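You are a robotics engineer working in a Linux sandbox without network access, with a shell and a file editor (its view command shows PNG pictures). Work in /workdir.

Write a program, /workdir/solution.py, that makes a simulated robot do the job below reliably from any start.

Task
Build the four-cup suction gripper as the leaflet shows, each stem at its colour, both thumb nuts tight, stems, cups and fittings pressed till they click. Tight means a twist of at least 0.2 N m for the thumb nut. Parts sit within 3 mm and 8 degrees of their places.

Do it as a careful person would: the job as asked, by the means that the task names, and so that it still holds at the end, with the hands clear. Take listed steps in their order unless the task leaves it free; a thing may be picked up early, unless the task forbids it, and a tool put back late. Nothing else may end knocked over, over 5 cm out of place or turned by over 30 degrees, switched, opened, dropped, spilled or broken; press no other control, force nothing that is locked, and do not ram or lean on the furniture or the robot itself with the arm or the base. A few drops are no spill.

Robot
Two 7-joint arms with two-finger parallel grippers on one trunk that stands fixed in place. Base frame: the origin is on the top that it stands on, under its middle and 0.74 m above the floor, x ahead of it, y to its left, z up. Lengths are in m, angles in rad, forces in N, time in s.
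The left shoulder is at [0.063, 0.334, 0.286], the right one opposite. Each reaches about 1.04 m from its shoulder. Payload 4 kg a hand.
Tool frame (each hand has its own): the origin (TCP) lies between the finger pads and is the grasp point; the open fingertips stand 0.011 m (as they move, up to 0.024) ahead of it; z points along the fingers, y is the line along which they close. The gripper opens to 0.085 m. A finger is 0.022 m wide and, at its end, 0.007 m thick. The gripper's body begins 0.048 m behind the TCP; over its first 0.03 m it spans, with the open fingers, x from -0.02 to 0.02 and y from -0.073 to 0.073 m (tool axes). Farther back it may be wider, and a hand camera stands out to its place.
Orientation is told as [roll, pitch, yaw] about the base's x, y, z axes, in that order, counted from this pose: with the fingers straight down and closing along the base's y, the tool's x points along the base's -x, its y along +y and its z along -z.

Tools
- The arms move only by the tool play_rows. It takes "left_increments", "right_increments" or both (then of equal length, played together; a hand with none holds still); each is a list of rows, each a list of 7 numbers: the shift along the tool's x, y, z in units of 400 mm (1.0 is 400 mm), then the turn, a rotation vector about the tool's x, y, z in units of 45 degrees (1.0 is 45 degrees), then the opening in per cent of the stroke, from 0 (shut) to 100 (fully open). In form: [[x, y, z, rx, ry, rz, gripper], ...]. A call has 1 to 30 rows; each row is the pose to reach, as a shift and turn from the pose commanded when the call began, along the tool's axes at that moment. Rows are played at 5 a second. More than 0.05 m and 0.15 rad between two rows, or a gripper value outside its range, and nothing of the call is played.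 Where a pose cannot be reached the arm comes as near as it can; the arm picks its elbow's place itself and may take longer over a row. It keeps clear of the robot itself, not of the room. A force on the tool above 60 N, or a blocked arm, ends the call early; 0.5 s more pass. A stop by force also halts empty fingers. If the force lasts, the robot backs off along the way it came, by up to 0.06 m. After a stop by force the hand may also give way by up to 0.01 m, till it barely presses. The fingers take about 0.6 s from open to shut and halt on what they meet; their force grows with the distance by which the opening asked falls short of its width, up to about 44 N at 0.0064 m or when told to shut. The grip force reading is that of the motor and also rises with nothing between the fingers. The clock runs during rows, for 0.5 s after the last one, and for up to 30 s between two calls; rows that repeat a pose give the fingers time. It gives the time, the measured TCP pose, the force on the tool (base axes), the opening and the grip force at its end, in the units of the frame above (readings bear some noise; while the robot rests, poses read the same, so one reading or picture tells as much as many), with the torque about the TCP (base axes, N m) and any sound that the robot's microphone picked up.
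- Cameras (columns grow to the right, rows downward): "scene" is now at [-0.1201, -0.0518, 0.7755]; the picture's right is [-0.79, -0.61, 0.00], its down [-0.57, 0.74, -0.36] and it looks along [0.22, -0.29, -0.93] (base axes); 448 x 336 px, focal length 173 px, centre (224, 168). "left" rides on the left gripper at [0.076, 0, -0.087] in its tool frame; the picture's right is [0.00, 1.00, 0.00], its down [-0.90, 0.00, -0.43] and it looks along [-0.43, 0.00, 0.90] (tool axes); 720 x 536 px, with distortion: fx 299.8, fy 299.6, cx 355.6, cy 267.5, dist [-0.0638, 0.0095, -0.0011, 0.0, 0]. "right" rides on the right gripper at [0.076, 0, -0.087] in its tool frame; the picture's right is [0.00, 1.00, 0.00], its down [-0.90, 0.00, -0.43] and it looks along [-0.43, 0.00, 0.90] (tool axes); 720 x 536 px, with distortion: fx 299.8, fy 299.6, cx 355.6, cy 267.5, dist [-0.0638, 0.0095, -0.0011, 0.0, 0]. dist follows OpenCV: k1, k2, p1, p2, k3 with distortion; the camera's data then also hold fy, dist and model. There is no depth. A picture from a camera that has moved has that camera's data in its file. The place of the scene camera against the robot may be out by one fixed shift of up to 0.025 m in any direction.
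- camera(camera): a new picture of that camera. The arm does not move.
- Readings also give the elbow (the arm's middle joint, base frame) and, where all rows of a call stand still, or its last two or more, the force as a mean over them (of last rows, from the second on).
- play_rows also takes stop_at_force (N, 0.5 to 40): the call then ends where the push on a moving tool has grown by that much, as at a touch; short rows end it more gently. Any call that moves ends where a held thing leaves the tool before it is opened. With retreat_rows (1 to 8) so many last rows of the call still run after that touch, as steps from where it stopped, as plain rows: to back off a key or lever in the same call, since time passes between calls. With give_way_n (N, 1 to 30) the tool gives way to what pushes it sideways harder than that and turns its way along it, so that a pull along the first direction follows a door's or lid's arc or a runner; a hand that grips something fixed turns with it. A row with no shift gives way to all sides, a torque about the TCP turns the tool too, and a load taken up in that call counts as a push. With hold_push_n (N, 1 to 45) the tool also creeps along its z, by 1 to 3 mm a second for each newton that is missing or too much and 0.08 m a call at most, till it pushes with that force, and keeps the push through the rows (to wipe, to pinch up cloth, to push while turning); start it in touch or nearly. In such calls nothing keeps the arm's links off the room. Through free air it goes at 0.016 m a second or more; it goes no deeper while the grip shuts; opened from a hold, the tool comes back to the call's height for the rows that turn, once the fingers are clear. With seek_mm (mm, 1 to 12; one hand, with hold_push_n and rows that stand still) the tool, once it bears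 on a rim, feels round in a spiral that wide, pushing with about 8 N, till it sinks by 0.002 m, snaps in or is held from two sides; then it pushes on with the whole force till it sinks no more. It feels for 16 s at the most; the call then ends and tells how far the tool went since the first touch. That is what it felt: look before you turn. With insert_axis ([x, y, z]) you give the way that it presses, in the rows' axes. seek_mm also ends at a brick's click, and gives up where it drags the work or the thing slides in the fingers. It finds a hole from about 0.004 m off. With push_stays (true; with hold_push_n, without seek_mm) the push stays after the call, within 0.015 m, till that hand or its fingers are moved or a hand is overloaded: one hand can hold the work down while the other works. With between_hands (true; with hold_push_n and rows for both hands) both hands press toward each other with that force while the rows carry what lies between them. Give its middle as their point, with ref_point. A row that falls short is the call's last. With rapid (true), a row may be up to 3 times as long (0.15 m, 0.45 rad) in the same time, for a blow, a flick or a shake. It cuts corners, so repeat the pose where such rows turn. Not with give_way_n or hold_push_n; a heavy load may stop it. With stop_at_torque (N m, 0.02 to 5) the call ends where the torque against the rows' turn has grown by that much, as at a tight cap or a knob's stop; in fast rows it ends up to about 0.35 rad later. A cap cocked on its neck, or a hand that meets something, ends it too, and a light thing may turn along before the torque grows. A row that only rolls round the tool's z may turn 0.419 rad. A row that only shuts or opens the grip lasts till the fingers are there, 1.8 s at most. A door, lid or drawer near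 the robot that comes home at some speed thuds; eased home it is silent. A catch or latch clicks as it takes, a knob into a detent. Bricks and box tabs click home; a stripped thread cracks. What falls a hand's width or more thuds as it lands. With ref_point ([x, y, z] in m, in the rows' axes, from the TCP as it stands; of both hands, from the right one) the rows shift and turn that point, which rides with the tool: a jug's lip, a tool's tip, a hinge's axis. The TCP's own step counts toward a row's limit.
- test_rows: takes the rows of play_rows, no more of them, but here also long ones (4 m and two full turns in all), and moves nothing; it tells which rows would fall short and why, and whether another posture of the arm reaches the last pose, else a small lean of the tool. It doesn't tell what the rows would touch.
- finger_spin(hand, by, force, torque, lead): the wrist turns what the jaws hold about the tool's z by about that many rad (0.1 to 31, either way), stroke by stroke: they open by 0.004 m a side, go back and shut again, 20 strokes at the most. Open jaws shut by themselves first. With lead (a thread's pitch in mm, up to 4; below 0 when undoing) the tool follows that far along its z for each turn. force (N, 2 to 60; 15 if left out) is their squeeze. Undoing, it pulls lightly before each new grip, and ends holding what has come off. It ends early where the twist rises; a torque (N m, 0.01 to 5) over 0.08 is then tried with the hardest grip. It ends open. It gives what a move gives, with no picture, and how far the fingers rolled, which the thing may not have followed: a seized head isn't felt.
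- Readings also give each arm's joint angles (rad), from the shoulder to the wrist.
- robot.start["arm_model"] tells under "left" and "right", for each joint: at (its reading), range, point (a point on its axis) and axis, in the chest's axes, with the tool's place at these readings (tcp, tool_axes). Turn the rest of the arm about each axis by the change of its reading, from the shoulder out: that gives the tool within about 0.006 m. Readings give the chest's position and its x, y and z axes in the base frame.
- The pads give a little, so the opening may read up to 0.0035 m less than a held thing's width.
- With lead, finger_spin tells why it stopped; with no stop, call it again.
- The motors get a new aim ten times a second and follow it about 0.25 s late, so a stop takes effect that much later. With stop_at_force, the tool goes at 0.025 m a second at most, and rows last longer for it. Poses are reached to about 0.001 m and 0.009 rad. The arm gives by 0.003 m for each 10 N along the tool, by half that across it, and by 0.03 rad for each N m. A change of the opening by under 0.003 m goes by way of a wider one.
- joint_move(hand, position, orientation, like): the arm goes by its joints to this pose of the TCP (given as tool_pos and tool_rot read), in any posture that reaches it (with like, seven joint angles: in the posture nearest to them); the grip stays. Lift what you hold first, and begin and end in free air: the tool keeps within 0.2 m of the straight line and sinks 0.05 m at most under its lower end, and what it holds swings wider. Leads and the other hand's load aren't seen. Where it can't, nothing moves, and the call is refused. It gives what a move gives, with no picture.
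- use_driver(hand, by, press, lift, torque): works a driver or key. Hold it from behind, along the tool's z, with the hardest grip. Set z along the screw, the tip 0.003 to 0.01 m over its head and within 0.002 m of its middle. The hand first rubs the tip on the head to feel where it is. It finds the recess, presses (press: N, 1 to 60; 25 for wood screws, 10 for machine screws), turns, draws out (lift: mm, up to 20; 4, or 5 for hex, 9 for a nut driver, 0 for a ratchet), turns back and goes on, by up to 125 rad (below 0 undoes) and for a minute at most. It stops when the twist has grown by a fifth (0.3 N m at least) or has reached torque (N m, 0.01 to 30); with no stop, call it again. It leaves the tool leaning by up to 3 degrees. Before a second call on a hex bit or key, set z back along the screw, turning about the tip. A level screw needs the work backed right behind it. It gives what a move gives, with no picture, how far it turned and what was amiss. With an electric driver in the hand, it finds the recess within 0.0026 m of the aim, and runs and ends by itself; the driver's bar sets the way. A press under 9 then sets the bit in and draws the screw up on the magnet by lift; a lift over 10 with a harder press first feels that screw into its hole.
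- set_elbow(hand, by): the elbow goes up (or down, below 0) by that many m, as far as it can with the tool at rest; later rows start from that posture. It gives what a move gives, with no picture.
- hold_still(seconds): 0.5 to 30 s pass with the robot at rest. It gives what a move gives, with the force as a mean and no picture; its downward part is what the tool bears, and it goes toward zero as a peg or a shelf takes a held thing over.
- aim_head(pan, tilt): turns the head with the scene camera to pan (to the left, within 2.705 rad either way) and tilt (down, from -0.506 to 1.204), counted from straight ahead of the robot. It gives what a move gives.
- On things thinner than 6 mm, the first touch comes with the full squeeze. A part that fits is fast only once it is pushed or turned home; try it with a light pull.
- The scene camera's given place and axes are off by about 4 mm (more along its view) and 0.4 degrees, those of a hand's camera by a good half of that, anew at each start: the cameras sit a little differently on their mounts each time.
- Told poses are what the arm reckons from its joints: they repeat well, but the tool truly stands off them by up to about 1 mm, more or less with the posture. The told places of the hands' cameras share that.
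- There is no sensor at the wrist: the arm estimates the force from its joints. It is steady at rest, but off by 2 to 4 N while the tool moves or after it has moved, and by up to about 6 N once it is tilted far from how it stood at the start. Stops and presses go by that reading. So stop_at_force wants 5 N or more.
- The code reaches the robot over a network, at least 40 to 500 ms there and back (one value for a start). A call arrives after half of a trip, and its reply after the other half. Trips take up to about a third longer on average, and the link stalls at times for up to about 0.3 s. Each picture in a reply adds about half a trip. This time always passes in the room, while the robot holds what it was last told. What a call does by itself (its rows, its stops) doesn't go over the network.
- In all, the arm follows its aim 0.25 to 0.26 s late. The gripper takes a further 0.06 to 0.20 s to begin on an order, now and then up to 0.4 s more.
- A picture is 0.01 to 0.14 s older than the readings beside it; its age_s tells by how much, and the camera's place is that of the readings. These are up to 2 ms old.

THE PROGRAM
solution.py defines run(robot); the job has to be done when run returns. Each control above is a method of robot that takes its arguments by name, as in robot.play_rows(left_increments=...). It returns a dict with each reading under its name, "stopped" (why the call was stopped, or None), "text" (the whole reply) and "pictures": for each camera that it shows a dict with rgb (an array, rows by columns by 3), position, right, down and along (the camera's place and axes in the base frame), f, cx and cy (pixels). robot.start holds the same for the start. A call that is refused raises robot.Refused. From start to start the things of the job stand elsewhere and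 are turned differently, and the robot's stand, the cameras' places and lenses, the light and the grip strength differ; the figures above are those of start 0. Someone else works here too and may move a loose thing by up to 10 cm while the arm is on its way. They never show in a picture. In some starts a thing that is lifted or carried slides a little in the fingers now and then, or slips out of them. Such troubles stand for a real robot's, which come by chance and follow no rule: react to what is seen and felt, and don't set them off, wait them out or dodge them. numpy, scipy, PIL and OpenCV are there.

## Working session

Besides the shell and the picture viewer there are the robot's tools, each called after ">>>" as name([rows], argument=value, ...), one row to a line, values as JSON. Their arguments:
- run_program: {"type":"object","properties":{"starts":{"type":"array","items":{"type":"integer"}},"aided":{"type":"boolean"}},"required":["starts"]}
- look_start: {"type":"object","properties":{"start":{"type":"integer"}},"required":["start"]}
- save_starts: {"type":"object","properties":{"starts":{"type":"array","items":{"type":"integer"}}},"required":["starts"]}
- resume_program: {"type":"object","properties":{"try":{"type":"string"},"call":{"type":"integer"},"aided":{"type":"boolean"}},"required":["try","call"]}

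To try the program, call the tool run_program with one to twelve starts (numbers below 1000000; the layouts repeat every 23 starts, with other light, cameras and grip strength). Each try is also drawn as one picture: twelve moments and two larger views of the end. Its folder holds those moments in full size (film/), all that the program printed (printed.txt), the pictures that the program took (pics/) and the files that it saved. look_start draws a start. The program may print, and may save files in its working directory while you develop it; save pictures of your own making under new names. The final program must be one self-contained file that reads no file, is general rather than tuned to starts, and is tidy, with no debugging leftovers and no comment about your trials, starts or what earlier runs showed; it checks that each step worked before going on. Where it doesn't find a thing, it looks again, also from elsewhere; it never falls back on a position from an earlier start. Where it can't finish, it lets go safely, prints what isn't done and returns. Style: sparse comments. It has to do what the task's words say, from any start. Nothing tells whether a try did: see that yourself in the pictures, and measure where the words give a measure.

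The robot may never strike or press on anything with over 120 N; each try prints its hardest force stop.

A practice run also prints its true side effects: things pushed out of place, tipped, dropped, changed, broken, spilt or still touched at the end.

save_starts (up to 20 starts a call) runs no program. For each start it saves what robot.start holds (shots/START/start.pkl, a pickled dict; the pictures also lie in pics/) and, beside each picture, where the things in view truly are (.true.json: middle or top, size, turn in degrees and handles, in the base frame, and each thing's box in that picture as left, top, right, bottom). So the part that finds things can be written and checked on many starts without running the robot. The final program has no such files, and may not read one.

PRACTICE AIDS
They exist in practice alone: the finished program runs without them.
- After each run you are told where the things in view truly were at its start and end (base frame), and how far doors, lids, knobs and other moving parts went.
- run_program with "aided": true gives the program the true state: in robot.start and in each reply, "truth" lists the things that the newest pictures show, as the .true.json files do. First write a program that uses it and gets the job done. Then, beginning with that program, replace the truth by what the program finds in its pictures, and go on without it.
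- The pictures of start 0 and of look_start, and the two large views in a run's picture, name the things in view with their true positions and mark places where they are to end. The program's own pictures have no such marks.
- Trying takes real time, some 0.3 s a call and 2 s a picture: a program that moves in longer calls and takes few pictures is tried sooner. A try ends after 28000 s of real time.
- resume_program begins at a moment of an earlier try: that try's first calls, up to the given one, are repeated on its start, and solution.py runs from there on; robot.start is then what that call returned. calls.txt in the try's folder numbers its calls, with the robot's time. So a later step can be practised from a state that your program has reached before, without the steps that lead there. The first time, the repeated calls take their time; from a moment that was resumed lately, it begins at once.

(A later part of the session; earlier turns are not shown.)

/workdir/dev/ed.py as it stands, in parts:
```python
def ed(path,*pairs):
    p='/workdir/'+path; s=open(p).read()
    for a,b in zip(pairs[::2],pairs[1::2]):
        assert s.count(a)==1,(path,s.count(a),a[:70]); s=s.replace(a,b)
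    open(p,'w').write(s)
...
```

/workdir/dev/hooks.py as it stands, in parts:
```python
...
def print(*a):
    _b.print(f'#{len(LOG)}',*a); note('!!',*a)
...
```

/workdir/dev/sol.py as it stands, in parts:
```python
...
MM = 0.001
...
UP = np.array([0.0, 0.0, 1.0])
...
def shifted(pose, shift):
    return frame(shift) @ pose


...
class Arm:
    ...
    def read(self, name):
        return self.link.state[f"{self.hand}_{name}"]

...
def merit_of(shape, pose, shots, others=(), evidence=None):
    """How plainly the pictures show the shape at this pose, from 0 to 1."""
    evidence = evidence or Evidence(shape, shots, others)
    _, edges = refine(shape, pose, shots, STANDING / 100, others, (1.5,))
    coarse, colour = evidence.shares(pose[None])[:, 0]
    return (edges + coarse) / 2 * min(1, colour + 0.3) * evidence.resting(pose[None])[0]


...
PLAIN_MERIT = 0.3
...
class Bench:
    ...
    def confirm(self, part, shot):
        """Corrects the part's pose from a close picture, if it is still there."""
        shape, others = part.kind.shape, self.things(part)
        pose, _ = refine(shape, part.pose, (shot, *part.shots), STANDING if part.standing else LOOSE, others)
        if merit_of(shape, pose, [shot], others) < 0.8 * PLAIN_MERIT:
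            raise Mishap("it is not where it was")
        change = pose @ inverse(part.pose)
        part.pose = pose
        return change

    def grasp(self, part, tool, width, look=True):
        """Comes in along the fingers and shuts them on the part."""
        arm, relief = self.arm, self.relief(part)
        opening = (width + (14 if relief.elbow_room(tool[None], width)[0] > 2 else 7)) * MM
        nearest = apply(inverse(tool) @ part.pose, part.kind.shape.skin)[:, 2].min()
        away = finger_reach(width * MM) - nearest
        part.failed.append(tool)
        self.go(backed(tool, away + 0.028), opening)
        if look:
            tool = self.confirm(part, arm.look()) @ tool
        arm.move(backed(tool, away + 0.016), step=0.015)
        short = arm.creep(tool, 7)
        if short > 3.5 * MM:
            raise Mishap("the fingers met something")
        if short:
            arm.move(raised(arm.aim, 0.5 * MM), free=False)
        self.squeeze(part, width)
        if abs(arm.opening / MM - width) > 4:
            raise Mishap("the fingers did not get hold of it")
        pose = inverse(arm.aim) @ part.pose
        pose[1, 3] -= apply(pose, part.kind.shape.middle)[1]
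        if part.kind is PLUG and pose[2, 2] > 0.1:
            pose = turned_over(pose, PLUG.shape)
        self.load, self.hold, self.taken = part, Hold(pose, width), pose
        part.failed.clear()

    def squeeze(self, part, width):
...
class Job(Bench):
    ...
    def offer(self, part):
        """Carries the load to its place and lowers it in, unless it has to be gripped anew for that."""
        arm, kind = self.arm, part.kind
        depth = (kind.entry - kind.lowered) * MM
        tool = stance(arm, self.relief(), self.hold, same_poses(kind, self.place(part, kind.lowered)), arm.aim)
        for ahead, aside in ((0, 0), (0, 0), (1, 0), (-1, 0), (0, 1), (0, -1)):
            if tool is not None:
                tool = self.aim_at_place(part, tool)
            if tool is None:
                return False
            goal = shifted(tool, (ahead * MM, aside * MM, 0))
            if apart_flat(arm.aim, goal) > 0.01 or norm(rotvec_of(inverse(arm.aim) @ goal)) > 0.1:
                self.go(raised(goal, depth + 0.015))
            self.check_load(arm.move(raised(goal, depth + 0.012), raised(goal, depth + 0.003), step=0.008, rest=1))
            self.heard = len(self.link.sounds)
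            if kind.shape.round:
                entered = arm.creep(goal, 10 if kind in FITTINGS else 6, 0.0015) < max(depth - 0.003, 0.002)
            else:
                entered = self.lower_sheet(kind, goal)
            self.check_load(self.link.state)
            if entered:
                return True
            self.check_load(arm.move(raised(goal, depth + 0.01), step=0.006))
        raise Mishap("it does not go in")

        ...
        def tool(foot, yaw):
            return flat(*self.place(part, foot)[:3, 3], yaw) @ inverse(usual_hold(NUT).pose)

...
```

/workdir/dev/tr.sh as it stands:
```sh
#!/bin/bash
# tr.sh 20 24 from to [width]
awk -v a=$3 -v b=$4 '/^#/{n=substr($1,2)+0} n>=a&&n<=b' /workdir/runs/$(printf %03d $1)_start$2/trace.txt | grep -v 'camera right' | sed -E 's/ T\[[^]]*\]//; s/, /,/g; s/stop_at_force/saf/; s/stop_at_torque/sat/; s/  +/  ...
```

View /tmp/m.png

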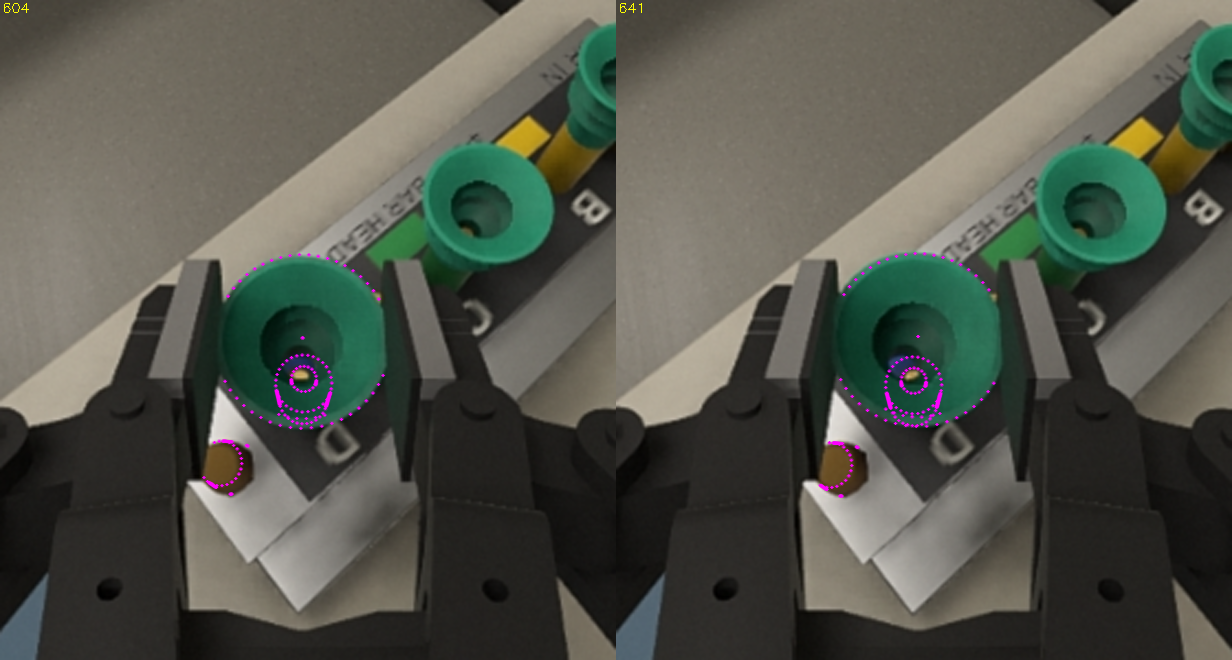

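```bash
cd /workdir; PYTHONPATH=dev python3 - <<'E'
from ed import *
ed('src/i_job.py','''        for ahead, aside in ((0, 0), (0, 0), (1, 0), (-1, 0), (0, 1), (0, -1)):
''','''        for ahead, aside in ((0, 0), (0, 0), (1, 0), (-1, 0), (0, 1), (0, -1), (2.2, 0), (-2.2, 0)):
''','''            goal = shifted(tool, (ahead * MM, aside * MM, 0))
''','''            goal = shifted(tool, (ahead * np.cross(tool[:3, 1], UP) + aside * tool[:3, 1]) * MM)
''')
ed('src/h_hand.py','''        if merit_of(shape, pose, [shot], others) < 0.8 * PLAIN_MERIT:
''','''        if merit_of(shape, pose, [shot], others) < (0.45 if len(part.failed) > 1 else 0.8) * PLAIN_MERIT:
''','''        part.failed.clear()
''','''        part.failed, part.shots = [], ()
''')
E
./build.sh dev/hooks.py; cat /tmp/t3.py | head -30; python3 -m pyflakes dev/sol.py 2>&1 | head; python3 - <<'E'
import re,ast
s=open('/workdir/dev/sol.py').read(); t=ast.parse(s)
names=set()
for n in ast.walk(t):
    if isinstance(n,(ast.FunctionDef,ast.ClassDef)): names.add(n.name)
    if isinstance(n,ast.Name) and isinstance(n.ctx,ast.Store): names.add(n.id)
    if isinstance(n,ast.Attribute) and isinstance(n.ctx,ast.Store): names.add(n.attr)
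    if isinstance(n,ast.alias): names.add(n.asname or n.name)
    if isinstance(n,ast.arg): names.add(n.arg)
print([n for n in names if len(re.findall(r'\b'+n+r'\b',s))<2]); print(max(map(len,s.splitlines())))
E
```

```text
import sys,time; sys.path.insert(0,'/workdir/dev')
from mock import *
rng=np.random.default_rng(int(sys.argv[1]))
for kind,port in ((PLUG,96),(NUT,64),(COUPLER,-128),(SENSOR,0),(SILENCER,128),(STEMS['green'],32),(CUP,32)):
  t=time.time(); print(kind.name,len(other_holds(kind)),'holds %.1fs'%(time.time()-t))
  for trial in range(4):
    r,j=mockjob(); j.body=flat(.315,-.31,0,np.pi/2); part=next(p for p in j.parts if p.kind is kind); part.port=port; rel=j.relief(part)
    tilt=[0,90,90,180][trial]*DEG
    while True:
        P=flat(rng.uniform(.15,.36) if trial else rng.uniform(.16,.24),rng.uniform(-.5,.1) if trial else -.3,0,rng.uniform(0,6.3))@frame(rotvec=(0,tilt,0))@frame(-kind.shape.middle); pts=apply(P,kind.shape.skin); h=rel.heights(pts)
        if np.ptp(h)<1e-3: P=raised(P,h[0]-pts[:,2].min()); break
    seats=same_poses(kind,j.place(part,kind.lowered)); out=f'  {P[:3,3].round(2)} ax{P[:3,2].round(1)}:'; t=time.time()
    for k in range(5):
        try: tool,w=plan_grasp(j.arm,rel,kind,P,seats,[])
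        except Mishap as e: out+=' NOGRASP'; break
        H=inverse(tool)@P
        if kind is PLUG and H[2,2]>.1: H=turned_over(H,PLUG.shape)
        hold=Hold(H,w); out+=f' [lean {180-tilt_of(tool)/DEG:.0f} a {hold.askew/DEG:.0f} w {w:.0f}]'; j.arm.aim=tool
        s=stance(j.arm,rel,hold,seats)
        if s is not None: out+=' mount'; break
        try: d=plan_set_down(j.arm,rel,kind,hold)
        except Trouble: out+=' NOPLACE'; break
        P=d@H; pts=apply(P,kind.shape.skin); P=raised(P,rel.heights(pts).max()-pts[:,2].min()); out+=f' down{P[:2,3].round(2)} t{tilt_of(P)/DEG:.0f}'
    print(out,'%.0fs'%(time.time()-t))
python3.13: No module named pyflakes
['run', '__post_init__']
133
```

>>> run_program(starts=[68,69,70,71,72,73,74,75,76,77,78,79], aided=true)

```text
start 68: the program ran to its end; ended at 1238 s after 397 calls; force stops 0; side effects: none; picture: runs/027_start68/film.png
truly, at the start (base frame, m): gripper body middle [0.196, -0.318, 0.03], turned 101.0 degrees; filter plug middle [0.247, -0.725, 0.015], turned -90.0 degrees; filter plug middle [0.29, -0.695, 0.015], turned -90.0 degrees; filter plug middle [0.29, -0.545, 0.015], turned -90.0 degrees; filter plug middle [0.247, -0.515, 0.015], turned -90.0 degrees; gasket middle [0.196, -0.62, 0.022], turned 90.0 degrees; port plate middle [0.114, -0.62, 0.025], turned 90.0 degrees; thumb nut middle [0.248, -0.65, 0.016], turned -90.0 degrees; thumb nut middle [0.248, -0.59, 0.016], turned -90.0 degrees; hose coupler middle [0.267, -0.07, 0.031], turned 90.0 degrees; vacuum sensor middle [0.267, 0.0, 0.029], turned 90.0 degrees; brass silencer middle [0.267, 0.07, 0.033], turned 90.0 degrees; red cup stem middle [0.122, 0.03, 0.038], turned 90.0 degrees; yellow cup stem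 middle [0.122, -0.09, 0.038], turned 90.0 degrees; green cup stem middle [0.122, 0.09, 0.038], turned 90.0 degrees; blue cup stem middle [0.122, -0.03, 0.038], turned 90.0 degrees
truly, at the end (base frame, m): gripper body middle [0.213, -0.314, 0.03], turned 99.0 degrees; gasket middle [0.214, -0.314, 0.037], turned 99.0 degrees; port plate middle [0.214, -0.314, 0.043], turned 99.0 degrees; thumb nut middle [0.224, -0.377, 0.056], turned -112.0 degrees; thumb nut middle [0.203, -0.251, 0.056], turned -108.0 degrees; hose coupler middle [0.234, -0.44, 0.046], turned 75.0 degrees; vacuum sensor middle [0.214, -0.314, 0.057], turned 98.0 degrees; brass silencer middle [0.193, -0.188, 0.047], turned 109.0 degrees; red cup stem middle [0.229, -0.408, 0.066], turned 94.0 degrees; yellow cup stem middle [0.219, -0.345, 0.066], turned 164.0 degrees; green cup stem middle [0.209, -0.282, 0.066], turned 162.0 degrees; blue cup stem middle [0.199, -0.219, 0.066], turned 103.0 degrees; bellows cup middle [0.229, -0.408, 0.102], turned -96.0 degrees; bellows cup middle [0.219, -0.345, 0.102], turned -86.0 degrees; bellows cup middle [0.209, -0.282, 0.102], turned -85.0 degrees; bellows cup middle [0.199, -0.219, 0.102], turned -67.0 degrees
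#397 The gripper is built.

start 69: the program ran to its end; ended at 1115 s after 400 calls; force stops 0; side effects: none; picture: runs/027_start69/film.png
truly, at the start (base frame, m): gripper body middle [0.189, -0.304, 0.03], turned 86.0 degrees; filter plug middle [0.247, -0.725, 0.015], turned -90.0 degrees; filter plug middle [0.29, -0.695, 0.015], turned -90.0 degrees; filter plug middle [0.29, -0.545, 0.015], turned -90.0 degrees; filter plug middle [0.247, -0.515, 0.015], turned -90.0 degrees; gasket middle [0.196, -0.62, 0.022], turned 90.0 degrees; port plate middle [0.114, -0.62, 0.025], turned 90.0 degrees; thumb nut middle [0.248, -0.65, 0.016], turned -90.0 degrees; thumb nut middle [0.248, -0.59, 0.016], turned -90.0 degrees; hose coupler middle [0.264, -0.074, 0.031], turned 86.0 degrees; vacuum sensor middle [0.268, -0.004, 0.029], turned 86.0 degrees; brass silencer middle [0.273, 0.066, 0.033], turned 86.0 degrees; red cup stem middle [0.126, 0.035, 0.038], turned 86.0 degrees; green cup stem middle [0.13, 0.095, 0.038], turned 86.0 degrees; bellows cup middle [0.19, -0.089, 0.025], turned -94.0 degrees; bellows cup middle [0.194, -0.029, 0.025], turned -94.0 degrees
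truly, at the end (base frame, m): gripper body middle [0.202, -0.305, 0.03], turned 87.0 degrees; gasket middle [0.202, -0.305, 0.037], turned 86.0 degrees; port plate middle [0.203, -0.305, 0.043], turned 87.0 degrees; thumb nut middle [0.199, -0.369, 0.056], turned -125.0 degrees; thumb nut middle [0.206, -0.241, 0.056], turned -123.0 degrees; hose coupler middle [0.195, -0.433, 0.046], turned 73.0 degrees; vacuum sensor middle [0.203, -0.305, 0.057], turned 78.0 degrees; brass silencer middle [0.209, -0.177, 0.047], turned 89.0 degrees; red cup stem middle [0.198, -0.4, 0.066], turned 78.0 degrees; yellow cup stem middle [0.201, -0.337, 0.066], turned 157.0 degrees; green cup stem middle [0.205, -0.273, 0.066], turned 144.0 degrees; blue cup stem middle [0.208, -0.209, 0.066], turned 85.0 degrees; bellows cup middle [0.198, -0.4, 0.102], turned -106.0 degrees; bellows cup middle [0.201, -0.337, 0.102], turned -110.0 degrees; bellows cup middle [0.205, -0.273, 0.102], turned -112.0 degrees; bellows cup middle [0.208, -0.209, 0.102], turned -93.0 degrees
#231 brass silencer: it slipped out of the fingers; trying again
#400 The gripper is built.

start 70: the program ran to its end; ended at 1156 s after 409 calls; force stops 0; side effects: none; picture: runs/027_start70/film.png
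truly, at the start (base frame, m): gripper body middle [0.203, -0.313, 0.03], turned 97.0 degrees; filter plug middle [0.228, -0.727, 0.015], turned -93.0 degrees; filter plug middle [0.273, -0.699, 0.015], turned -93.0 degrees; filter plug middle [0.282, -0.549, 0.015], turned -93.0 degrees; filter plug middle [0.241, -0.517, 0.015], turned -93.0 degrees; gasket middle [0.184, -0.619, 0.022], turned 87.0 degrees; port plate middle [0.102, -0.614, 0.025], turned 87.0 degrees; thumb nut middle [0.234, -0.652, 0.016], turned -93.0 degrees; thumb nut middle [0.237, -0.592, 0.016], turned -93.0 degrees; hose coupler middle [0.26, -0.085, 0.031], turned 86.0 degrees; vacuum sensor middle [0.264, -0.015, 0.029], turned 86.0 degrees; brass silencer middle [0.269, 0.055, 0.033], turned 86.0 degrees; red cup stem middle [0.122, 0.024, 0.038], turned 86.0 degrees; yellow cup stem middle [0.114, -0.095, 0.038], turned 86.0 degrees; green cup stem middle [0.126, 0.084, 0.038], turned 86.0 degrees; blue cup stem middle [0.118, -0.035, 0.038], turned 86.0 degrees
truly, at the end (base frame, m): gripper body middle [0.22, -0.317, 0.03], turned 96.0 degrees; gasket middle [0.22, -0.316, 0.036], turned 96.0 degrees; port plate middle [0.22, -0.316, 0.043], turned 96.0 degrees; thumb nut middle [0.226, -0.381, 0.056], turned -143.0 degrees; thumb nut middle [0.213, -0.254, 0.056], turned -121.0 degrees; hose coupler middle [0.233, -0.444, 0.046], turned 73.0 degrees; vacuum sensor middle [0.22, -0.316, 0.057], turned 85.0 degrees; brass silencer middle [0.206, -0.19, 0.047], turned 99.0 degrees; red cup stem middle [0.23, -0.412, 0.066], turned 77.0 degrees; yellow cup stem middle [0.223, -0.348, 0.066], turned 157.0 degrees; green cup stem middle [0.217, -0.285, 0.066], turned 151.0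 degrees; blue cup stem middle [0.21, -0.221, 0.066], turned 97.0 degrees; bellows cup middle [0.23, -0.412, 0.102], turned -99.0 degrees; bellows cup middle [0.223, -0.348, 0.102], turned -103.0 degrees; bellows cup middle [0.217, -0.285, 0.102], turned -100.0 degrees; bellows cup middle [0.21, -0.221, 0.102], turned -94.0 degrees
#409 The gripper is built.

start 71: the program ran to its end; ended at 1144 s after 390 calls; force stops 0; side effects: none; picture: runs/027_start71/film.png
truly, at the start (base frame, m): gripper body middle [0.183, -0.319, 0.03], turned 87.0 degrees; filter plug middle [0.242, -0.721, 0.015], turned -92.0 degrees; filter plug middle [0.286, -0.693, 0.015], turned -92.0 degrees; filter plug middle [0.291, -0.543, 0.015], turned -92.0 degrees; filter plug middle [0.249, -0.511, 0.015], turned -92.0 degrees; gasket middle [0.195, -0.615, 0.022], turned 88.0 degrees; port plate middle [0.113, -0.612, 0.025], turned 88.0 degrees; thumb nut middle [0.246, -0.646, 0.016], turned -92.0 degrees; thumb nut middle [0.248, -0.586, 0.016], turned -92.0 degrees; hose coupler middle [0.264, -0.073, 0.031], turned 86.0 degrees; vacuum sensor middle [0.269, -0.003, 0.029], turned 86.0 degrees; brass silencer middle [0.274, 0.067, 0.033], turned 86.0 degrees; red cup stem middle [0.127, 0.037, 0.038], turned 86.0 degrees; yellow cup stem middle [0.118, -0.082, 0.038], turned 86.0 degrees; green cup stem middle [0.131, 0.097, 0.038], turned 86.0 degrees; blue cup stem middle [0.123, -0.023, 0.038], turned 86.0 degrees
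truly, at the end (base frame, m): gripper body middle [0.199, -0.305, 0.03], turned 87.0 degrees; gasket middle [0.2, -0.306, 0.037], turned 87.0 degrees; port plate middle [0.2, -0.305, 0.043], turned 88.0 degrees; thumb nut middle [0.196, -0.369, 0.056], turned -129.0 degrees; thumb nut middle [0.202, -0.242, 0.056], turned -111.0 degrees; hose coupler middle [0.193, -0.433, 0.046], turned 75.0 degrees; vacuum sensor middle [0.2, -0.305, 0.057], turned 84.0 degrees; brass silencer middle [0.205, -0.178, 0.047], turned 94.0 degrees; red cup stem middle [0.195, -0.401, 0.066], turned 75.0 degrees; yellow cup stem middle [0.198, -0.337, 0.066], turned 153.0 degrees; green cup stem middle [0.201, -0.273, 0.066], turned 149.0 degrees; blue cup stem middle [0.204, -0.209, 0.066], turned 83.0 degrees; bellows cup middle [0.195, -0.401, 0.102], turned -110.0 degrees; bellows cup middle [0.198, -0.337, 0.102], turned -111.0 degrees; bellows cup middle [0.201, -0.273, 0.102], turned -105.0 degrees; bellows cup middle [0.204, -0.209, 0.102], turned -80.0 degrees
#390 The gripper is built.

start 72: the program ran to its end; ended at 1165 s after 388 calls; force stops 0; side effects: none; picture: runs/027_start72/film.png
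truly, at the start (base frame, m): gripper body middle [0.218, -0.291, 0.03], turned 93.0 degrees; filter plug middle [0.238, -0.722, 0.015], turned -93.0 degrees; filter plug middle [0.283, -0.694, 0.015], turned -93.0 degrees; filter plug middle [0.29, -0.544, 0.015], turned -93.0 degrees; filter plug middle [0.248, -0.512, 0.015], turned -93.0 degrees; gasket middle [0.192, -0.615, 0.022], turned 87.0 degrees; port plate middle [0.11, -0.611, 0.025], turned 87.0 degrees; thumb nut middle [0.243, -0.647, 0.016], turned -93.0 degrees; thumb nut middle [0.246, -0.587, 0.016], turned -93.0 degrees; hose coupler middle [0.267, -0.07, 0.031], turned 90.0 degrees; vacuum sensor middle [0.267, 0.0, 0.029], turned 90.0 degrees; brass silencer middle [0.267, 0.07, 0.033], turned 90.0 degrees; red cup stem middle [0.122, 0.03, 0.038], turned 90.0 degrees; green cup stem middle [0.122, 0.09, 0.038], turned 90.0 degrees; bellows cup middle [0.194, -0.09, 0.025], turned -90.0 degrees; bellows cup middle [0.194, -0.03, 0.025], turned -90.0 degrees
truly, at the end (base frame, m): gripper body middle [0.234, -0.308, 0.03], turned 92.0 degrees; gasket middle [0.234, -0.308, 0.037], turned 92.0 degrees; port plate middle [0.233, -0.308, 0.043], turned 92.0 degrees; thumb nut middle [0.236, -0.372, 0.056], turned -121.0 degrees; thumb nut middle [0.232, -0.244, 0.056], turned -122.0 degrees; hose coupler middle [0.238, -0.436, 0.046], turned 84.0 degrees; vacuum sensor middle [0.233, -0.308, 0.057], turned 97.0 degrees; brass silencer middle [0.23, -0.18, 0.047], turned 92.0 degrees; red cup stem middle [0.237, -0.404, 0.066], turned 88.0 degrees; yellow cup stem middle [0.235, -0.34, 0.066], turned 164.0 degrees; green cup stem middle [0.232, -0.276, 0.066], turned 165.0 degrees; blue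 cup stem middle [0.23, -0.212, 0.066], turned 93.0 degrees; bellows cup middle [0.237, -0.404, 0.102], turned -110.0 degrees; bellows cup middle [0.235, -0.34, 0.102], turned -99.0 degrees; bellows cup middle [0.232, -0.276, 0.102], turned -98.0 degrees; bellows cup middle [0.23, -0.212, 0.102], turned -79.0 degrees
#388 The gripper is built.

start 73: the program ran to its end; ended at 1267 s after 444 calls; force stops 0; side effects: none; picture: runs/027_start73/film.png
truly, at the start (base frame, m): gripper body middle [0.187, -0.316, 0.03], turned 94.0 degrees; filter plug middle [0.29, -0.695, 0.015], turned -90.0 degrees; filter plug middle [0.29, -0.545, 0.015], turned -90.0 degrees; gasket middle [0.196, -0.62, 0.022], turned 90.0 degrees; port plate middle [0.114, -0.62, 0.025], turned 90.0 degrees; hose coupler middle [0.268, -0.073, 0.031], turned 91.0 degrees; vacuum sensor middle [0.267, -0.003, 0.029], turned 91.0 degrees; brass silencer middle [0.265, 0.067, 0.033], turned 91.0 degrees; green cup stem middle [0.119, 0.083, 0.038], turned 91.0 degrees; bellows cup middle [0.196, -0.095, 0.025], turned -89.0 degrees; bellows cup middle [0.194, -0.035, 0.025], turned -89.0 degrees; bellows cup middle [0.193, 0.025, 0.025], turned -89.0 degrees; bellows cup middle [0.191, 0.085, 0.025], turned -89.0 degrees; parts board middle [0.202, -0.005, 0.01], turned 91.0 degrees; parts board middle [0.202, -0.62, 0.01], turned 90.0 degrees
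truly, at the end (base frame, m): gripper body middle [0.203, -0.315, 0.03], turned 92.0 degrees; gasket middle [0.204, -0.314, 0.036], turned 92.0 degrees; port plate middle [0.204, -0.314, 0.043], turned 92.0 degrees; thumb nut middle [0.206, -0.379, 0.056], turned -138.0 degrees; thumb nut middle [0.201, -0.251, 0.056], turned -120.0 degrees; vacuum sensor middle [0.204, -0.314, 0.057], turned 94.0 degrees; brass silencer middle [0.198, -0.187, 0.047], turned 98.0 degrees; red cup stem middle [0.208, -0.41, 0.066], turned 49.0 degrees; yellow cup stem middle [0.206, -0.346, 0.066], turned 167.0 degrees; green cup stem middle [0.203, -0.282, 0.066], turned 155.0 degrees; blue cup stem middle [0.2, -0.218, 0.066], turned 91.0 degrees; bellows cup middle [0.208, -0.41, 0.102], turned -98.0 degrees; bellows cup middle [0.206, -0.346, 0.102], turned -99.0 degrees; bellows cup middle [0.203, -0.282, 0.102], turned -93.0 degrees; bellows cup middle [0.2, -0.218, 0.102], turned -85.0 degrees; parts board middle [0.202, -0.005, 0.01], turned 91.0 degrees
#41 filter plug: it is not where it was; trying again
#128 port plate: it slipped out of the fingers; trying again
#281 red stem: it slipped out of the fingers; trying again
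#409 something came loose: pressing the green stem again
#444 The gripper is built.

start 74: the program ran to its end; ended at 1201 s after 398 calls; force stops 0; side effects: none; picture: runs/027_start74/film.png
truly, at the start (base frame, m): gripper body middle [0.209, -0.324, 0.03], turned 94.0 degrees; filter plug middle [0.247, -0.725, 0.015], turned -90.0 degrees; filter plug middle [0.29, -0.695, 0.015], turned -90.0 degrees; filter plug middle [0.29, -0.545, 0.015], turned -90.0 degrees; filter plug middle [0.247, -0.515, 0.015], turned -90.0 degrees; gasket middle [0.196, -0.62, 0.022], turned 90.0 degrees; port plate middle [0.114, -0.62, 0.025], turned 90.0 degrees; thumb nut middle [0.248, -0.65, 0.016], turned -90.0 degrees; thumb nut middle [0.248, -0.59, 0.016], turned -90.0 degrees; hose coupler middle [0.255, -0.071, 0.031], turned 84.0 degrees; vacuum sensor middle [0.262, -0.001, 0.029], turned 84.0 degrees; brass silencer middle [0.27, 0.068, 0.033], turned 84.0 degrees; red cup stem middle [0.121, 0.044, 0.038], turned 84.0 degrees; yellow cup stem middle [0.109, -0.075, 0.038], turned 84.0 degrees; green cup stem middle [0.128, 0.104, 0.038], turned 84.0 degrees; blue cup stem middle [0.115, -0.016, 0.038], turned 84.0 degrees
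truly, at the end (base frame, m): gripper body middle [0.226, -0.31, 0.03], turned 93.0 degrees; gasket middle [0.226, -0.31, 0.036], turned 93.0 degrees; port plate middle [0.226, -0.309, 0.043], turned 92.0 degrees; thumb nut middle [0.229, -0.374, 0.056], turned -126.0 degrees; thumb nut middle [0.223, -0.246, 0.056], turned -115.0 degrees; hose coupler middle [0.232, -0.438, 0.046], turned 71.0 degrees; vacuum sensor middle [0.226, -0.309, 0.057], turned 89.0 degrees; brass silencer middle [0.22, -0.182, 0.047], turned 88.0 degrees; red cup stem middle [0.23, -0.405, 0.066], turned 81.0 degrees; yellow cup stem middle [0.227, -0.341, 0.066], turned 167.0 degrees; green cup stem middle [0.225, -0.277, 0.066], turned 146.0 degrees; blue cup stem middle [0.222, -0.213, 0.066], turned 95.0 degrees; bellows cup middle [0.23, -0.405, 0.102], turned -108.0 degrees; bellows cup middle [0.227, -0.341, 0.102], turned -105.0 degrees; bellows cup middle [0.225, -0.277, 0.102], turned -94.0 degrees; bellows cup middle [0.222, -0.213, 0.102], turned -86.0 degrees
#398 The gripper is built.

start 75: the program ran to its end; ended at 1235 s after 433 calls; force stops 0; side effects: none; picture: runs/027_start75/film.png
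truly, at the start (base frame, m): gripper body middle [0.216, -0.317, 0.03], turned 71.0 degrees; filter plug middle [0.247, -0.725, 0.015], turned -90.0 degrees; filter plug middle [0.29, -0.695, 0.015], turned -90.0 degrees; filter plug middle [0.29, -0.545, 0.015], turned -90.0 degrees; filter plug middle [0.247, -0.515, 0.015], turned -90.0 degrees; gasket middle [0.196, -0.62, 0.022], turned 90.0 degrees; port plate middle [0.114, -0.62, 0.025], turned 90.0 degrees; thumb nut middle [0.248, -0.65, 0.016], turned -90.0 degrees; thumb nut middle [0.248, -0.59, 0.016], turned -90.0 degrees; hose coupler middle [0.274, -0.081, 0.031], turned 90.0 degrees; vacuum sensor middle [0.274, -0.011, 0.029], turned 90.0 degrees; brass silencer middle [0.273, 0.059, 0.033], turned 90.0 degrees; red cup stem middle [0.129, 0.018, 0.038], turned 90.0 degrees; yellow cup stem middle [0.129, -0.102, 0.038], turned 90.0 degrees; green cup stem middle [0.128, 0.078, 0.038], turned 90.0 degrees; blue cup stem middle [0.129, -0.042, 0.038], turned 90.0 degrees
truly, at the end (base frame, m): gripper body middle [0.235, -0.309, 0.03], turned 72.0 degrees; filter plug middle [0.265, -0.218, 0.027], turned -47.0 degrees; gasket middle [0.235, -0.308, 0.036], turned 72.0 degrees; port plate middle [0.235, -0.31, 0.043], turned 72.0 degrees; thumb nut middle [0.215, -0.37, 0.056], turned -145.0 degrees; thumb nut middle [0.255, -0.248, 0.056], turned -129.0 degrees; hose coupler middle [0.196, -0.43, 0.046], turned 49.0 degrees; vacuum sensor middle [0.235, -0.31, 0.057], turned 63.0 degrees; brass silencer middle [0.274, -0.187, 0.047], turned 81.0 degrees; red cup stem middle [0.206, -0.401, 0.066], turned 59.0 degrees; yellow cup stem middle [0.225, -0.34, 0.066], turned 141.0 degrees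; green cup stem middle [0.245, -0.279, 0.066], turned 131.0 degrees; blue cup stem middle [0.265, -0.218, 0.066], turned 76.0 degrees; bellows cup middle [0.206, -0.401, 0.102], turned -100.0 degrees; bellows cup middle [0.225, -0.34, 0.102], turned -115.0 degrees; bellows cup middle [0.245, -0.279, 0.102], turned -122.0 degrees
#55 filter plug: it is not where it was; trying again
#308 blue stem: it slipped out of the fingers; trying again
#339 bellows cup: it slipped out of the fingers; trying again
#433 The gripper is built.

start 76: the program ran to its end; ended at 1073 s after 338 calls; force stops 0; side effects: none; picture: runs/027_start76/film.png
truly, at the start (base frame, m): gripper body middle [0.188, -0.321, 0.03], turned 88.0 degrees; filter plug middle [0.247, -0.725, 0.015], turned -90.0 degrees; filter plug middle [0.29, -0.695, 0.015], turned -90.0 degrees; filter plug middle [0.29, -0.545, 0.015], turned -90.0 degrees; filter plug middle [0.247, -0.515, 0.015], turned -90.0 degrees; gasket middle [0.196, -0.62, 0.022], turned 90.0 degrees; port plate middle [0.114, -0.62, 0.025], turned 90.0 degrees; thumb nut middle [0.248, -0.65, 0.016], turned -90.0 degrees; thumb nut middle [0.248, -0.59, 0.016], turned -90.0 degrees; hose coupler middle [0.267, -0.07, 0.031], turned 90.0 degrees; vacuum sensor middle [0.267, 0.0, 0.029], turned 90.0 degrees; brass silencer middle [0.267, 0.07, 0.033], turned 90.0 degrees; red cup stem middle [0.122, 0.03, 0.038], turned 90.0 degrees; yellow cup stem middle [0.122, -0.09, 0.038], turned 90.0 degrees; green cup stem middle [0.122, 0.09, 0.038], turned 90.0 degrees; blue cup stem middle [0.122, -0.03, 0.038], turned 90.0 degrees
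truly, at the end (base frame, m): gripper body middle [0.316, -0.311, 0.03], turned 89.0 degrees; gasket middle [0.316, -0.311, 0.036], turned 89.0 degrees; port plate middle [0.316, -0.31, 0.043], turned 89.0 degrees; thumb nut middle [0.315, -0.375, 0.056], turned -138.0 degrees; thumb nut middle [0.317, -0.247, 0.056], turned -119.0 degrees; hose coupler middle [0.313, -0.439, 0.046], turned 73.0 degrees; vacuum sensor middle [0.316, -0.31, 0.057], turned 94.0 degrees; brass silencer middle [0.318, -0.183, 0.047], turned 95.0 degrees; red cup stem middle [0.313, -0.407, 0.067], turned 76.0 degrees; yellow cup stem middle [0.315, -0.342, 0.066], turned 160.0 degrees; green cup stem middle [0.317, -0.278, 0.066], turned 157.0 degrees; blue cup stem middle [0.319, -0.214, 0.066], turned 94.0 degrees; bellows cup middle [0.313, -0.407, 0.103], turned -102.0 degrees; bellows cup middle [0.194, -0.03, 0.025], turned -90.0 degrees; bellows cup middle [0.194, 0.03, 0.025], turned -90.0 degrees; bellows cup middle [0.194, 0.09, 0.025], turned -90.0 degrees
#328 something came loose: pressing the red stem again
#337 something came loose: pressing the hose coupler again
#337 Stopped: there is no room for the fingers. Not done: cups, putting the gripper back.
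#337 Traceback (most recent call last):
  File "solution.py", line 1848, in run
    step()
    ~~~~^^
  File "solution.py", line 1814, in fit_cups
    self.click_in(CUP, port)
    ~~~~~~~~~~~~~^^^^^^^^^^^
  File "solution.py", line 1802, in click_in
    self.press_again(part)
    ~~~~~~~~~~~~~~~~^^^^^^
  File "solution.py", line 1763, in press_again
    raise Mishap("there is no room for the fingers")
<run_path>.Mishap: there is no room for the fingers

start 77: the program ran to its end; ended at 1130 s after 389 calls; force stops 0; side effects: none; picture: runs/027_start77/film.png
truly, at the start (base frame, m): gripper body middle [0.208, -0.311, 0.03], turned 99.0 degrees; filter plug middle [0.247, -0.725, 0.015], turned -90.0 degrees; filter plug middle [0.29, -0.695, 0.015], turned -90.0 degrees; filter plug middle [0.29, -0.545, 0.015], turned -90.0 degrees; filter plug middle [0.247, -0.515, 0.015], turned -90.0 degrees; gasket middle [0.196, -0.62, 0.022], turned 90.0 degrees; port plate middle [0.114, -0.62, 0.025], turned 90.0 degrees; thumb nut middle [0.248, -0.65, 0.016], turned -90.0 degrees; thumb nut middle [0.248, -0.59, 0.016], turned -90.0 degrees; hose coupler middle [0.267, -0.07, 0.031], turned 90.0 degrees; vacuum sensor middle [0.267, 0.0, 0.029], turned 90.0 degrees; brass silencer middle [0.267, 0.07, 0.033], turned 90.0 degrees; bellows cup middle [0.194, -0.09, 0.025], turned -90.0 degrees; bellows cup middle [0.194, -0.03, 0.025], turned -90.0 degrees; bellows cup middle [0.194, 0.03, 0.025], turned -90.0 degrees; bellows cup middle [0.194, 0.09, 0.025], turned -90.0 degrees
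truly, at the end (base frame, m): gripper body middle [0.221, -0.314, 0.03], turned 97.0 degrees; gasket middle [0.221, -0.314, 0.037], turned 97.0 degrees; port plate middle [0.221, -0.313, 0.043], turned 97.0 degrees; thumb nut middle [0.229, -0.377, 0.056], turned -110.0 degrees; thumb nut middle [0.213, -0.25, 0.056], turned -105.0 degrees; hose coupler middle [0.237, -0.441, 0.046], turned 74.0 degrees; vacuum sensor middle [0.221, -0.313, 0.057], turned 97.0 degrees; brass silencer middle [0.205, -0.187, 0.047], turned 101.0 degrees; red cup stem middle [0.233, -0.409, 0.066], turned 93.0 degrees; yellow cup stem middle [0.225, -0.345, 0.066], turned 167.0 degrees; green cup stem middle [0.217, -0.282, 0.066], turned 161.0 degrees; blue cup stem middle [0.209, -0.218, 0.066], turned 106.0 degrees; bellows cup middle [0.233, -0.409, 0.102], turned -100.0 degrees; bellows cup middle [0.225, -0.345, 0.102], turned -95.0 degrees; bellows cup middle [0.217, -0.282, 0.102], turned -88.0 degrees; bellows cup middle [0.209, -0.218, 0.102], turned -86.0 degrees
#389 The gripper is built.

start 78: the program ran to its end; ended at 229 s after 66 calls; force stops 0; side effects: none; picture: runs/027_start78/film.png
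truly, at the start (base frame, m): gripper body middle [0.216, -0.304, 0.03], turned 76.0 degrees; filter plug middle [0.224, -0.724, 0.015], turned -95.0 degrees; filter plug middle [0.269, -0.698, 0.015], turned -95.0 degrees; filter plug middle [0.282, -0.549, 0.015], turned -95.0 degrees; filter plug middle [0.242, -0.515, 0.015], turned -95.0 degrees; gasket middle [0.182, -0.615, 0.022], turned 85.0 degrees; port plate middle [0.1, -0.608, 0.025], turned 85.0 degrees; thumb nut middle [0.231, -0.65, 0.016], turned -95.0 degrees; thumb nut middle [0.236, -0.59, 0.016], turned -95.0 degrees; hose coupler middle [0.267, -0.07, 0.031], turned 90.0 degrees; vacuum sensor middle [0.267, 0.0, 0.029], turned 90.0 degrees; brass silencer middle [0.267, 0.07, 0.033], turned 90.0 degrees; red cup stem middle [0.122, 0.03, 0.038], turned 90.0 degrees; yellow cup stem middle [0.122, -0.09, 0.038], turned 90.0 degrees; green cup stem middle [0.122, 0.09, 0.038], turned 90.0 degrees; blue cup stem middle [0.122, -0.03, 0.038], turned 90.0 degrees
truly, at the end (base frame, m): gripper body middle [0.216, -0.304, 0.03], turned 76.0 degrees; filter plug middle [0.224, -0.724, 0.015], turned -95.0 degrees; filter plug middle [0.269, -0.698, 0.015], turned -95.0 degrees; filter plug middle [0.282, -0.549, 0.015], turned -95.0 degrees; filter plug middle [0.242, -0.515, 0.015], turned -95.0 degrees; gasket middle [0.182, -0.615, 0.022], turned 85.0 degrees; port plate middle [0.1, -0.608, 0.025], turned 85.0 degrees; thumb nut middle [0.231, -0.65, 0.016], turned -95.0 degrees; thumb nut middle [0.236, -0.59, 0.016], turned -95.0 degrees; hose coupler middle [0.267, -0.07, 0.031], turned 90.0 degrees; vacuum sensor middle [0.267, 0.0, 0.029], turned 90.0 degrees; brass silencer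 middle [0.267, 0.07, 0.033], turned 90.0 degrees; yellow cup stem middle [0.122, -0.09, 0.038], turned 90.0 degrees; blue cup stem middle [0.122, -0.03, 0.038], turned 90.0 degrees; bellows cup middle [0.194, -0.09, 0.025], turned -90.0 degrees; bellows cup middle [0.194, -0.03, 0.025], turned -90.0 degrees
#65 Stopped: the body could not be brought within reach. Not done: finding the parts, filter plugs, gasket, port plate, thumb nuts, fittings, stems, cups, putting the gripper back.
#65 Traceback (most recent call last):
  File "solution.py", line 1848, in run
    step()
    ~~~~^^
  File "solution.py", line 1502, in get_ready
    self.draw_body_out()
    ~~~~~~~~~~~~~~~~~~^^
  File "solution.py", line 1484, in draw_body_out
    raise Trouble("the body could not be brought within reach")
<run_path>.Trouble: the body could not be brought within reach

start 79: the program ran to its end; ended at 1185 s after 385 calls; force stops 0; side effects: none; picture: runs/027_start79/film.png
truly, at the start (base frame, m): gripper body middle [0.22, -0.304, 0.03], turned 86.0 degrees; filter plug middle [0.247, -0.725, 0.015], turned -90.0 degrees; filter plug middle [0.29, -0.695, 0.015], turned -90.0 degrees; filter plug middle [0.29, -0.545, 0.015], turned -90.0 degrees; filter plug middle [0.247, -0.515, 0.015], turned -90.0 degrees; gasket middle [0.196, -0.62, 0.022], turned 90.0 degrees; port plate middle [0.114, -0.62, 0.025], turned 90.0 degrees; thumb nut middle [0.248, -0.65, 0.016], turned -90.0 degrees; thumb nut middle [0.248, -0.59, 0.016], turned -90.0 degrees; vacuum sensor middle [0.267, 0.0, 0.029], turned 90.0 degrees; green cup stem middle [0.122, 0.09, 0.038], turned 90.0 degrees; bellows cup middle [0.194, -0.09, 0.025], turned -90.0 degrees;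 bellows cup middle [0.194, -0.03, 0.025], turned -90.0 degrees; bellows cup middle [0.194, 0.03, 0.025], turned -90.0 degrees; bellows cup middle [0.194, 0.09, 0.025], turned -90.0 degrees; parts board middle [0.202, -0.62, 0.01], turned 90.0 degrees
truly, at the end (base frame, m): gripper body middle [0.235, -0.309, 0.03], turned 86.0 degrees; gasket middle [0.235, -0.309, 0.037], turned 85.0 degrees; port plate middle [0.236, -0.308, 0.043], turned 86.0 degrees; thumb nut middle [0.23, -0.372, 0.056], turned -123.0 degrees; thumb nut middle [0.24, -0.245, 0.056], turned -113.0 degrees; hose coupler middle [0.225, -0.436, 0.046], turned 74.0 degrees; vacuum sensor middle [0.236, -0.308, 0.057], turned 82.0 degrees; brass silencer middle [0.245, -0.181, 0.047], turned 96.0 degrees; red cup stem middle [0.228, -0.404, 0.066], turned 84.0 degrees; yellow cup stem middle [0.233, -0.34, 0.066], turned 152.0 degrees; green cup stem middle [0.238, -0.277, 0.066], turned 149.0 degrees; blue cup stem middle [0.243, -0.213, 0.066], turned 80.0 degrees; bellows cup middle [0.228, -0.404, 0.102], turned -108.0 degrees; bellows cup middle [0.233, -0.34, 0.102], turned -104.0 degrees; bellows cup middle [0.238, -0.277, 0.102], turned -106.0 degrees; bellows cup middle [0.243, -0.213, 0.102], turned -81.0 degrees
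#385 The gripper is built.
```

```bash
cd /workdir; dev/tr.sh 27 78 25 40 260; echo; dev/tr.sh 27 76 315 338 200
```

```text
 find board 6s [(0.6,[203,-1,0],0),(0.48,[203,12,0],0),(0.46,[188,-1,0],0),(0.42,[203,37,0],0),(0.4,[202,-27,0],0)]
 find bellows cup 1s [(0.69,[195,30,8],0),(0.66,[195,90,8],0),(0.62,[194,-30,8],0),(0.59,[194,-90,8],0)]
 find red stem 1s [(0.53,[123,30,11],0)]
 find yellow stem 1s [(0.59,[123,-90,11],0),(0.25,[123,90,11],0),(0.23,[123,-30,11],0),(0.19,[268,70,11],0),(0.1,[132,-102,11],0)]
 find green stem 1s [(0.54,[123,90,11],0)]
 find blue stem 1s [(0.51,[123,-30,11],0)]
 find vacuum sensor 1s [(0.7,[267,0,11],0),(0.09,[264,-13,11],0),(0.07,[270,-41,11],0),(0.07,[270,-29,11],0),(0.06,[270,19,11],0)]
 find hose coupler 1s [(0.56,[267,-70,11],0)]
 find brass silencer 1s [(0.63,[268,70,11],0)]
 find board 5s [(0.71,[203,-1,0],0),(0.51,[188,-1,0],0),(0.49,[202,-29,0],0)]
#26 112.8 r p[220.2,-720.8,159.5] r[0.0,-0.004,3.138] F[0.0,1.7,-1.9] o0.0851 g0.0 
#27 118.0 l p[226.3,-263.0,93.2] r[0.0,0.44,1.328] F[-0.9,1.5,-0.4] o0.0851 g0.0 
#28 camera left 
 follow_body False [215.9,-304.5,0.0] tilt 0 ax [0.0,0.0,1.0] yaw 76.1 | fit 0.24 [-1.1,-1.9,-0.0,6.0]
#29 123.4 l p[449.6,398.7,280.0] r[0.002,-0.005,1.573] F[-0.9,0.4,-0.8] o0.0851 g0.0 
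#30 127.8 r p[311.4,-307.9,159.4] r[0.002,0.0,-1.981] F[1.2,0.6,0.7] o0.0851 g0.0 
#32 131.3 r p[312.0,-308.2,160.2] r[-0.003,-0.002,-3.082] F[0.5,2.0,0.2] o0.0851 g0.0 
#34 134.8 r p[312.1,-308.4,159.9] r[0.0,-0.003,2.096] F[0.7,1.8,-0.7] o0.0851 g0.0 
 find body 4s [(0.58,[216,-305,0],0),(0.38,[200,-367,0],0),(0.33,[231,-242,0],0),(0.26,[221,-286,0],0),(0.25,[211,-323,0],0)]
 find_body [215.9,-304.6,0.0] tilt 0 ax [0.0,0.0,1.0] yaw 76.0 | 
#36 142.9 r p[220.0,-719.8,159.6] r[0.0,0.002,-3.14] F[0.6,-1.1,0.6] o0.0851 g0.0 
#37 148.0 l p[228.8,-253.3,93.8] r[0.002,0.44,1.33] F[-0.6,0.3,-0.1] o0.0851 g0.1 
#38 camera left 
 follow_body False [215.9,-304.6,0.0] tilt 0 ax [0.0,0.0,1.0] yaw 76.0 | fit 0.28 [-0.7,-2.4,-0.0,-0.5]
#39 153.2 l p[449.4,398.9,280.3] r[0.0,0.004,1.571] F[-0.9,0.0,-0.7] o0.0851 g0.0 
#40 157.7 r p[311.6,-308.1,160.3] r[0.002,-0.003,-1.983] F[-0.1,-0.4,1.4] o0.0851 g0.1 

 measure_hold [0.0,-0.0,35.0] tilt 180 ax [0.0,0.0,-1.0] yaw -135.0
 measure_hold [0.3,-0.1,34.6] tilt 180 ax [-0.0,-0.0,-1.0] yaw -135.0 | fit 0.90 [0.3,-0.1,-0.4,-0.0,0.0,-0.0]
 follow_body True [316.5,-311.1,0.0] tilt 0 ax [0.0,0.0,1.0] yaw 88.3 | fit 0.78 [-0.4,-0.5,-0.0,-0.6]
#316 1041.7 r p[313.7,-407.1,129.7] r[-0.002,-0.004,-2.65] F[-0.9,0.1,-0.9] o0.0331 g13.5 
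#317 1043.5 r {saf: 6} p[313.9,-407.1,126.3] r[-0.002,-0.004,-2.65] F[-1.1,0.1,-1.1] o0.0331 g12.3 {stopped: row 5: force}
#318 1044.8 r {saf: 6} p[312.9,-407.3,122.9] r[0.002,0.008,-2.649] F[-0.5,0.8,-2.5] o0.0331 g12.8 {heard: pop}
#319 1045.9 r p[312.9,-407.3,122.9] r[0.002,0.008,-2.648] F[0.4,0.8,-2.3] o0.0407 g0.1 
#320 1047.2 r p[313.0,-407.7,158.0] r[0.003,0.009,-2.65] F[-0.8,1.3,-1.5] o0.0407 g0.0 
#321 1049.6 r p[314.0,-407.0,163.9] r[0.0,-0.002,-3.136] F[-0.2,1.5,-1.8] o0.0209 g0.1 
#322 1051.3 r {saf: 6} p[313.6,-407.0,147.4] r[0.0,-0.002,-3.136] F[-1.1,0.5,-1.7] o0.0209 g0.0 
#323 1052.4 r p[313.2,-406.9,144.5] r[0.0,-0.002,-3.136] F[0.3,-0.2,-1.2] o0.0209 g0.1 
#324 1053.3 r p[313.3,-406.9,144.6] r[0.0,-0.002,-3.136] F[0.7,-0.5,-1.1] o0.0209 g0.2 
#325 1054.2 r p[313.4,-406.7,143.9] r[0.0,-0.002,-3.136] F[0.6,-1.4,-0.6] o0.0209 g0.1 
#326 1055.1 r p[313.3,-406.7,143.9] r[0.0,-0.002,-3.136] F[0.4,-1.4,-1.1] o0.0209 g0.1 
#327 1056.0 r p[313.4,-406.5,142.6] r[0.0,-0.002,-3.136] F[-0.3,-1.3,-1.6] o0.0209 g0.4 {heard: snap}
#328 1057.1 r p[312.8,-406.6,162.2] r[0.0,0.0,-3.136] F[0.9,1.2,-2.6] o0.0209 g0.1 
 !! something came loose: pressing the red stem again
#329 1061.3 r p[298.2,-457.4,113.1] r[0.0,0.897,-1.866] F[1.2,2.0,-0.6] o0.0228 g0.1 
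#330 1062.3 r p[300.5,-448.3,105.8] r[-0.002,0.897,-1.866] F[0.6,0.4,-0.3] o0.0228 g0.1 
#331 1064.5 r {saf: 7} p[309.8,-421.4,82.1] r[-0.003,0.897,-1.868] F[2.0,-1.0,0.8] o0.0228 g0.1 
#332 1065.7 r p[309.6,-421.1,82.1] r[-0.002,0.899,-1.864] F[1.3,-0.7,0.5] o0.016 g45.2 {heard: snap,pop}
#333 1067.0 r p[309.2,-421.6,87.2] r[-0.003,0.899,-1.868] F[1.1,0.7,-1.0] o0.016 g44.7 {heard: pop,snap}
#334 1068.3 r p[309.1,-421.5,83.9] r[-0.003,0.899,-1.868] F[2.5,0.9,-0.6] o0.016 g44.7 {heard: pop}
#335 1069.2 r p[309.4,-421.6,83.1] r[-0.003,0.899,-1.868] F[1.5,0.3,0.8] o0.016 g44.6 {heard: snap}
#336 1070.6 r p[309.2,-421.5,82.1] r[-0.004,0.901,-1.868] F[1.4,-0.7,-0.4] o0.0228 g0.0 {heard: pop}
#337 1071.8 r p[302.0,-446.1,102.7] r[-0.002,0.899,-1.867] F[2.0,0.8,-1.7] o0.0228 g0.0 
 !! something came loose: pressing the hose coupler again
 !! Stopped: there is no room for the fingers. Not done: cups,putting the gripper back.
 !! Traceback (most recent call last):
 File "solution.py",line 1848,in run
 step()
 ~~~~^^
 File "solution.py",line 1814,in fit_cups
 self.click_in(CUP,port)
 ~~~~~~~~~~~~~^^^^^^^^^^^
 File "solution.py",line 1802,in click_in
 self.press_again(part)
 ~~~~~~~~~~~~~~~~^^^^^^
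 File "solution.py",line 1763,in press_again
 raise Mishap("there is no room for the fingers")
<run_path>.Mishap: there is no room for the fingers

#338 1073.2 r p[295.5,-468.7,121.9] r[-0.003,0.899,-1.867] F[2.6,0.7,-0.9] o0.0228 g0.1 
```

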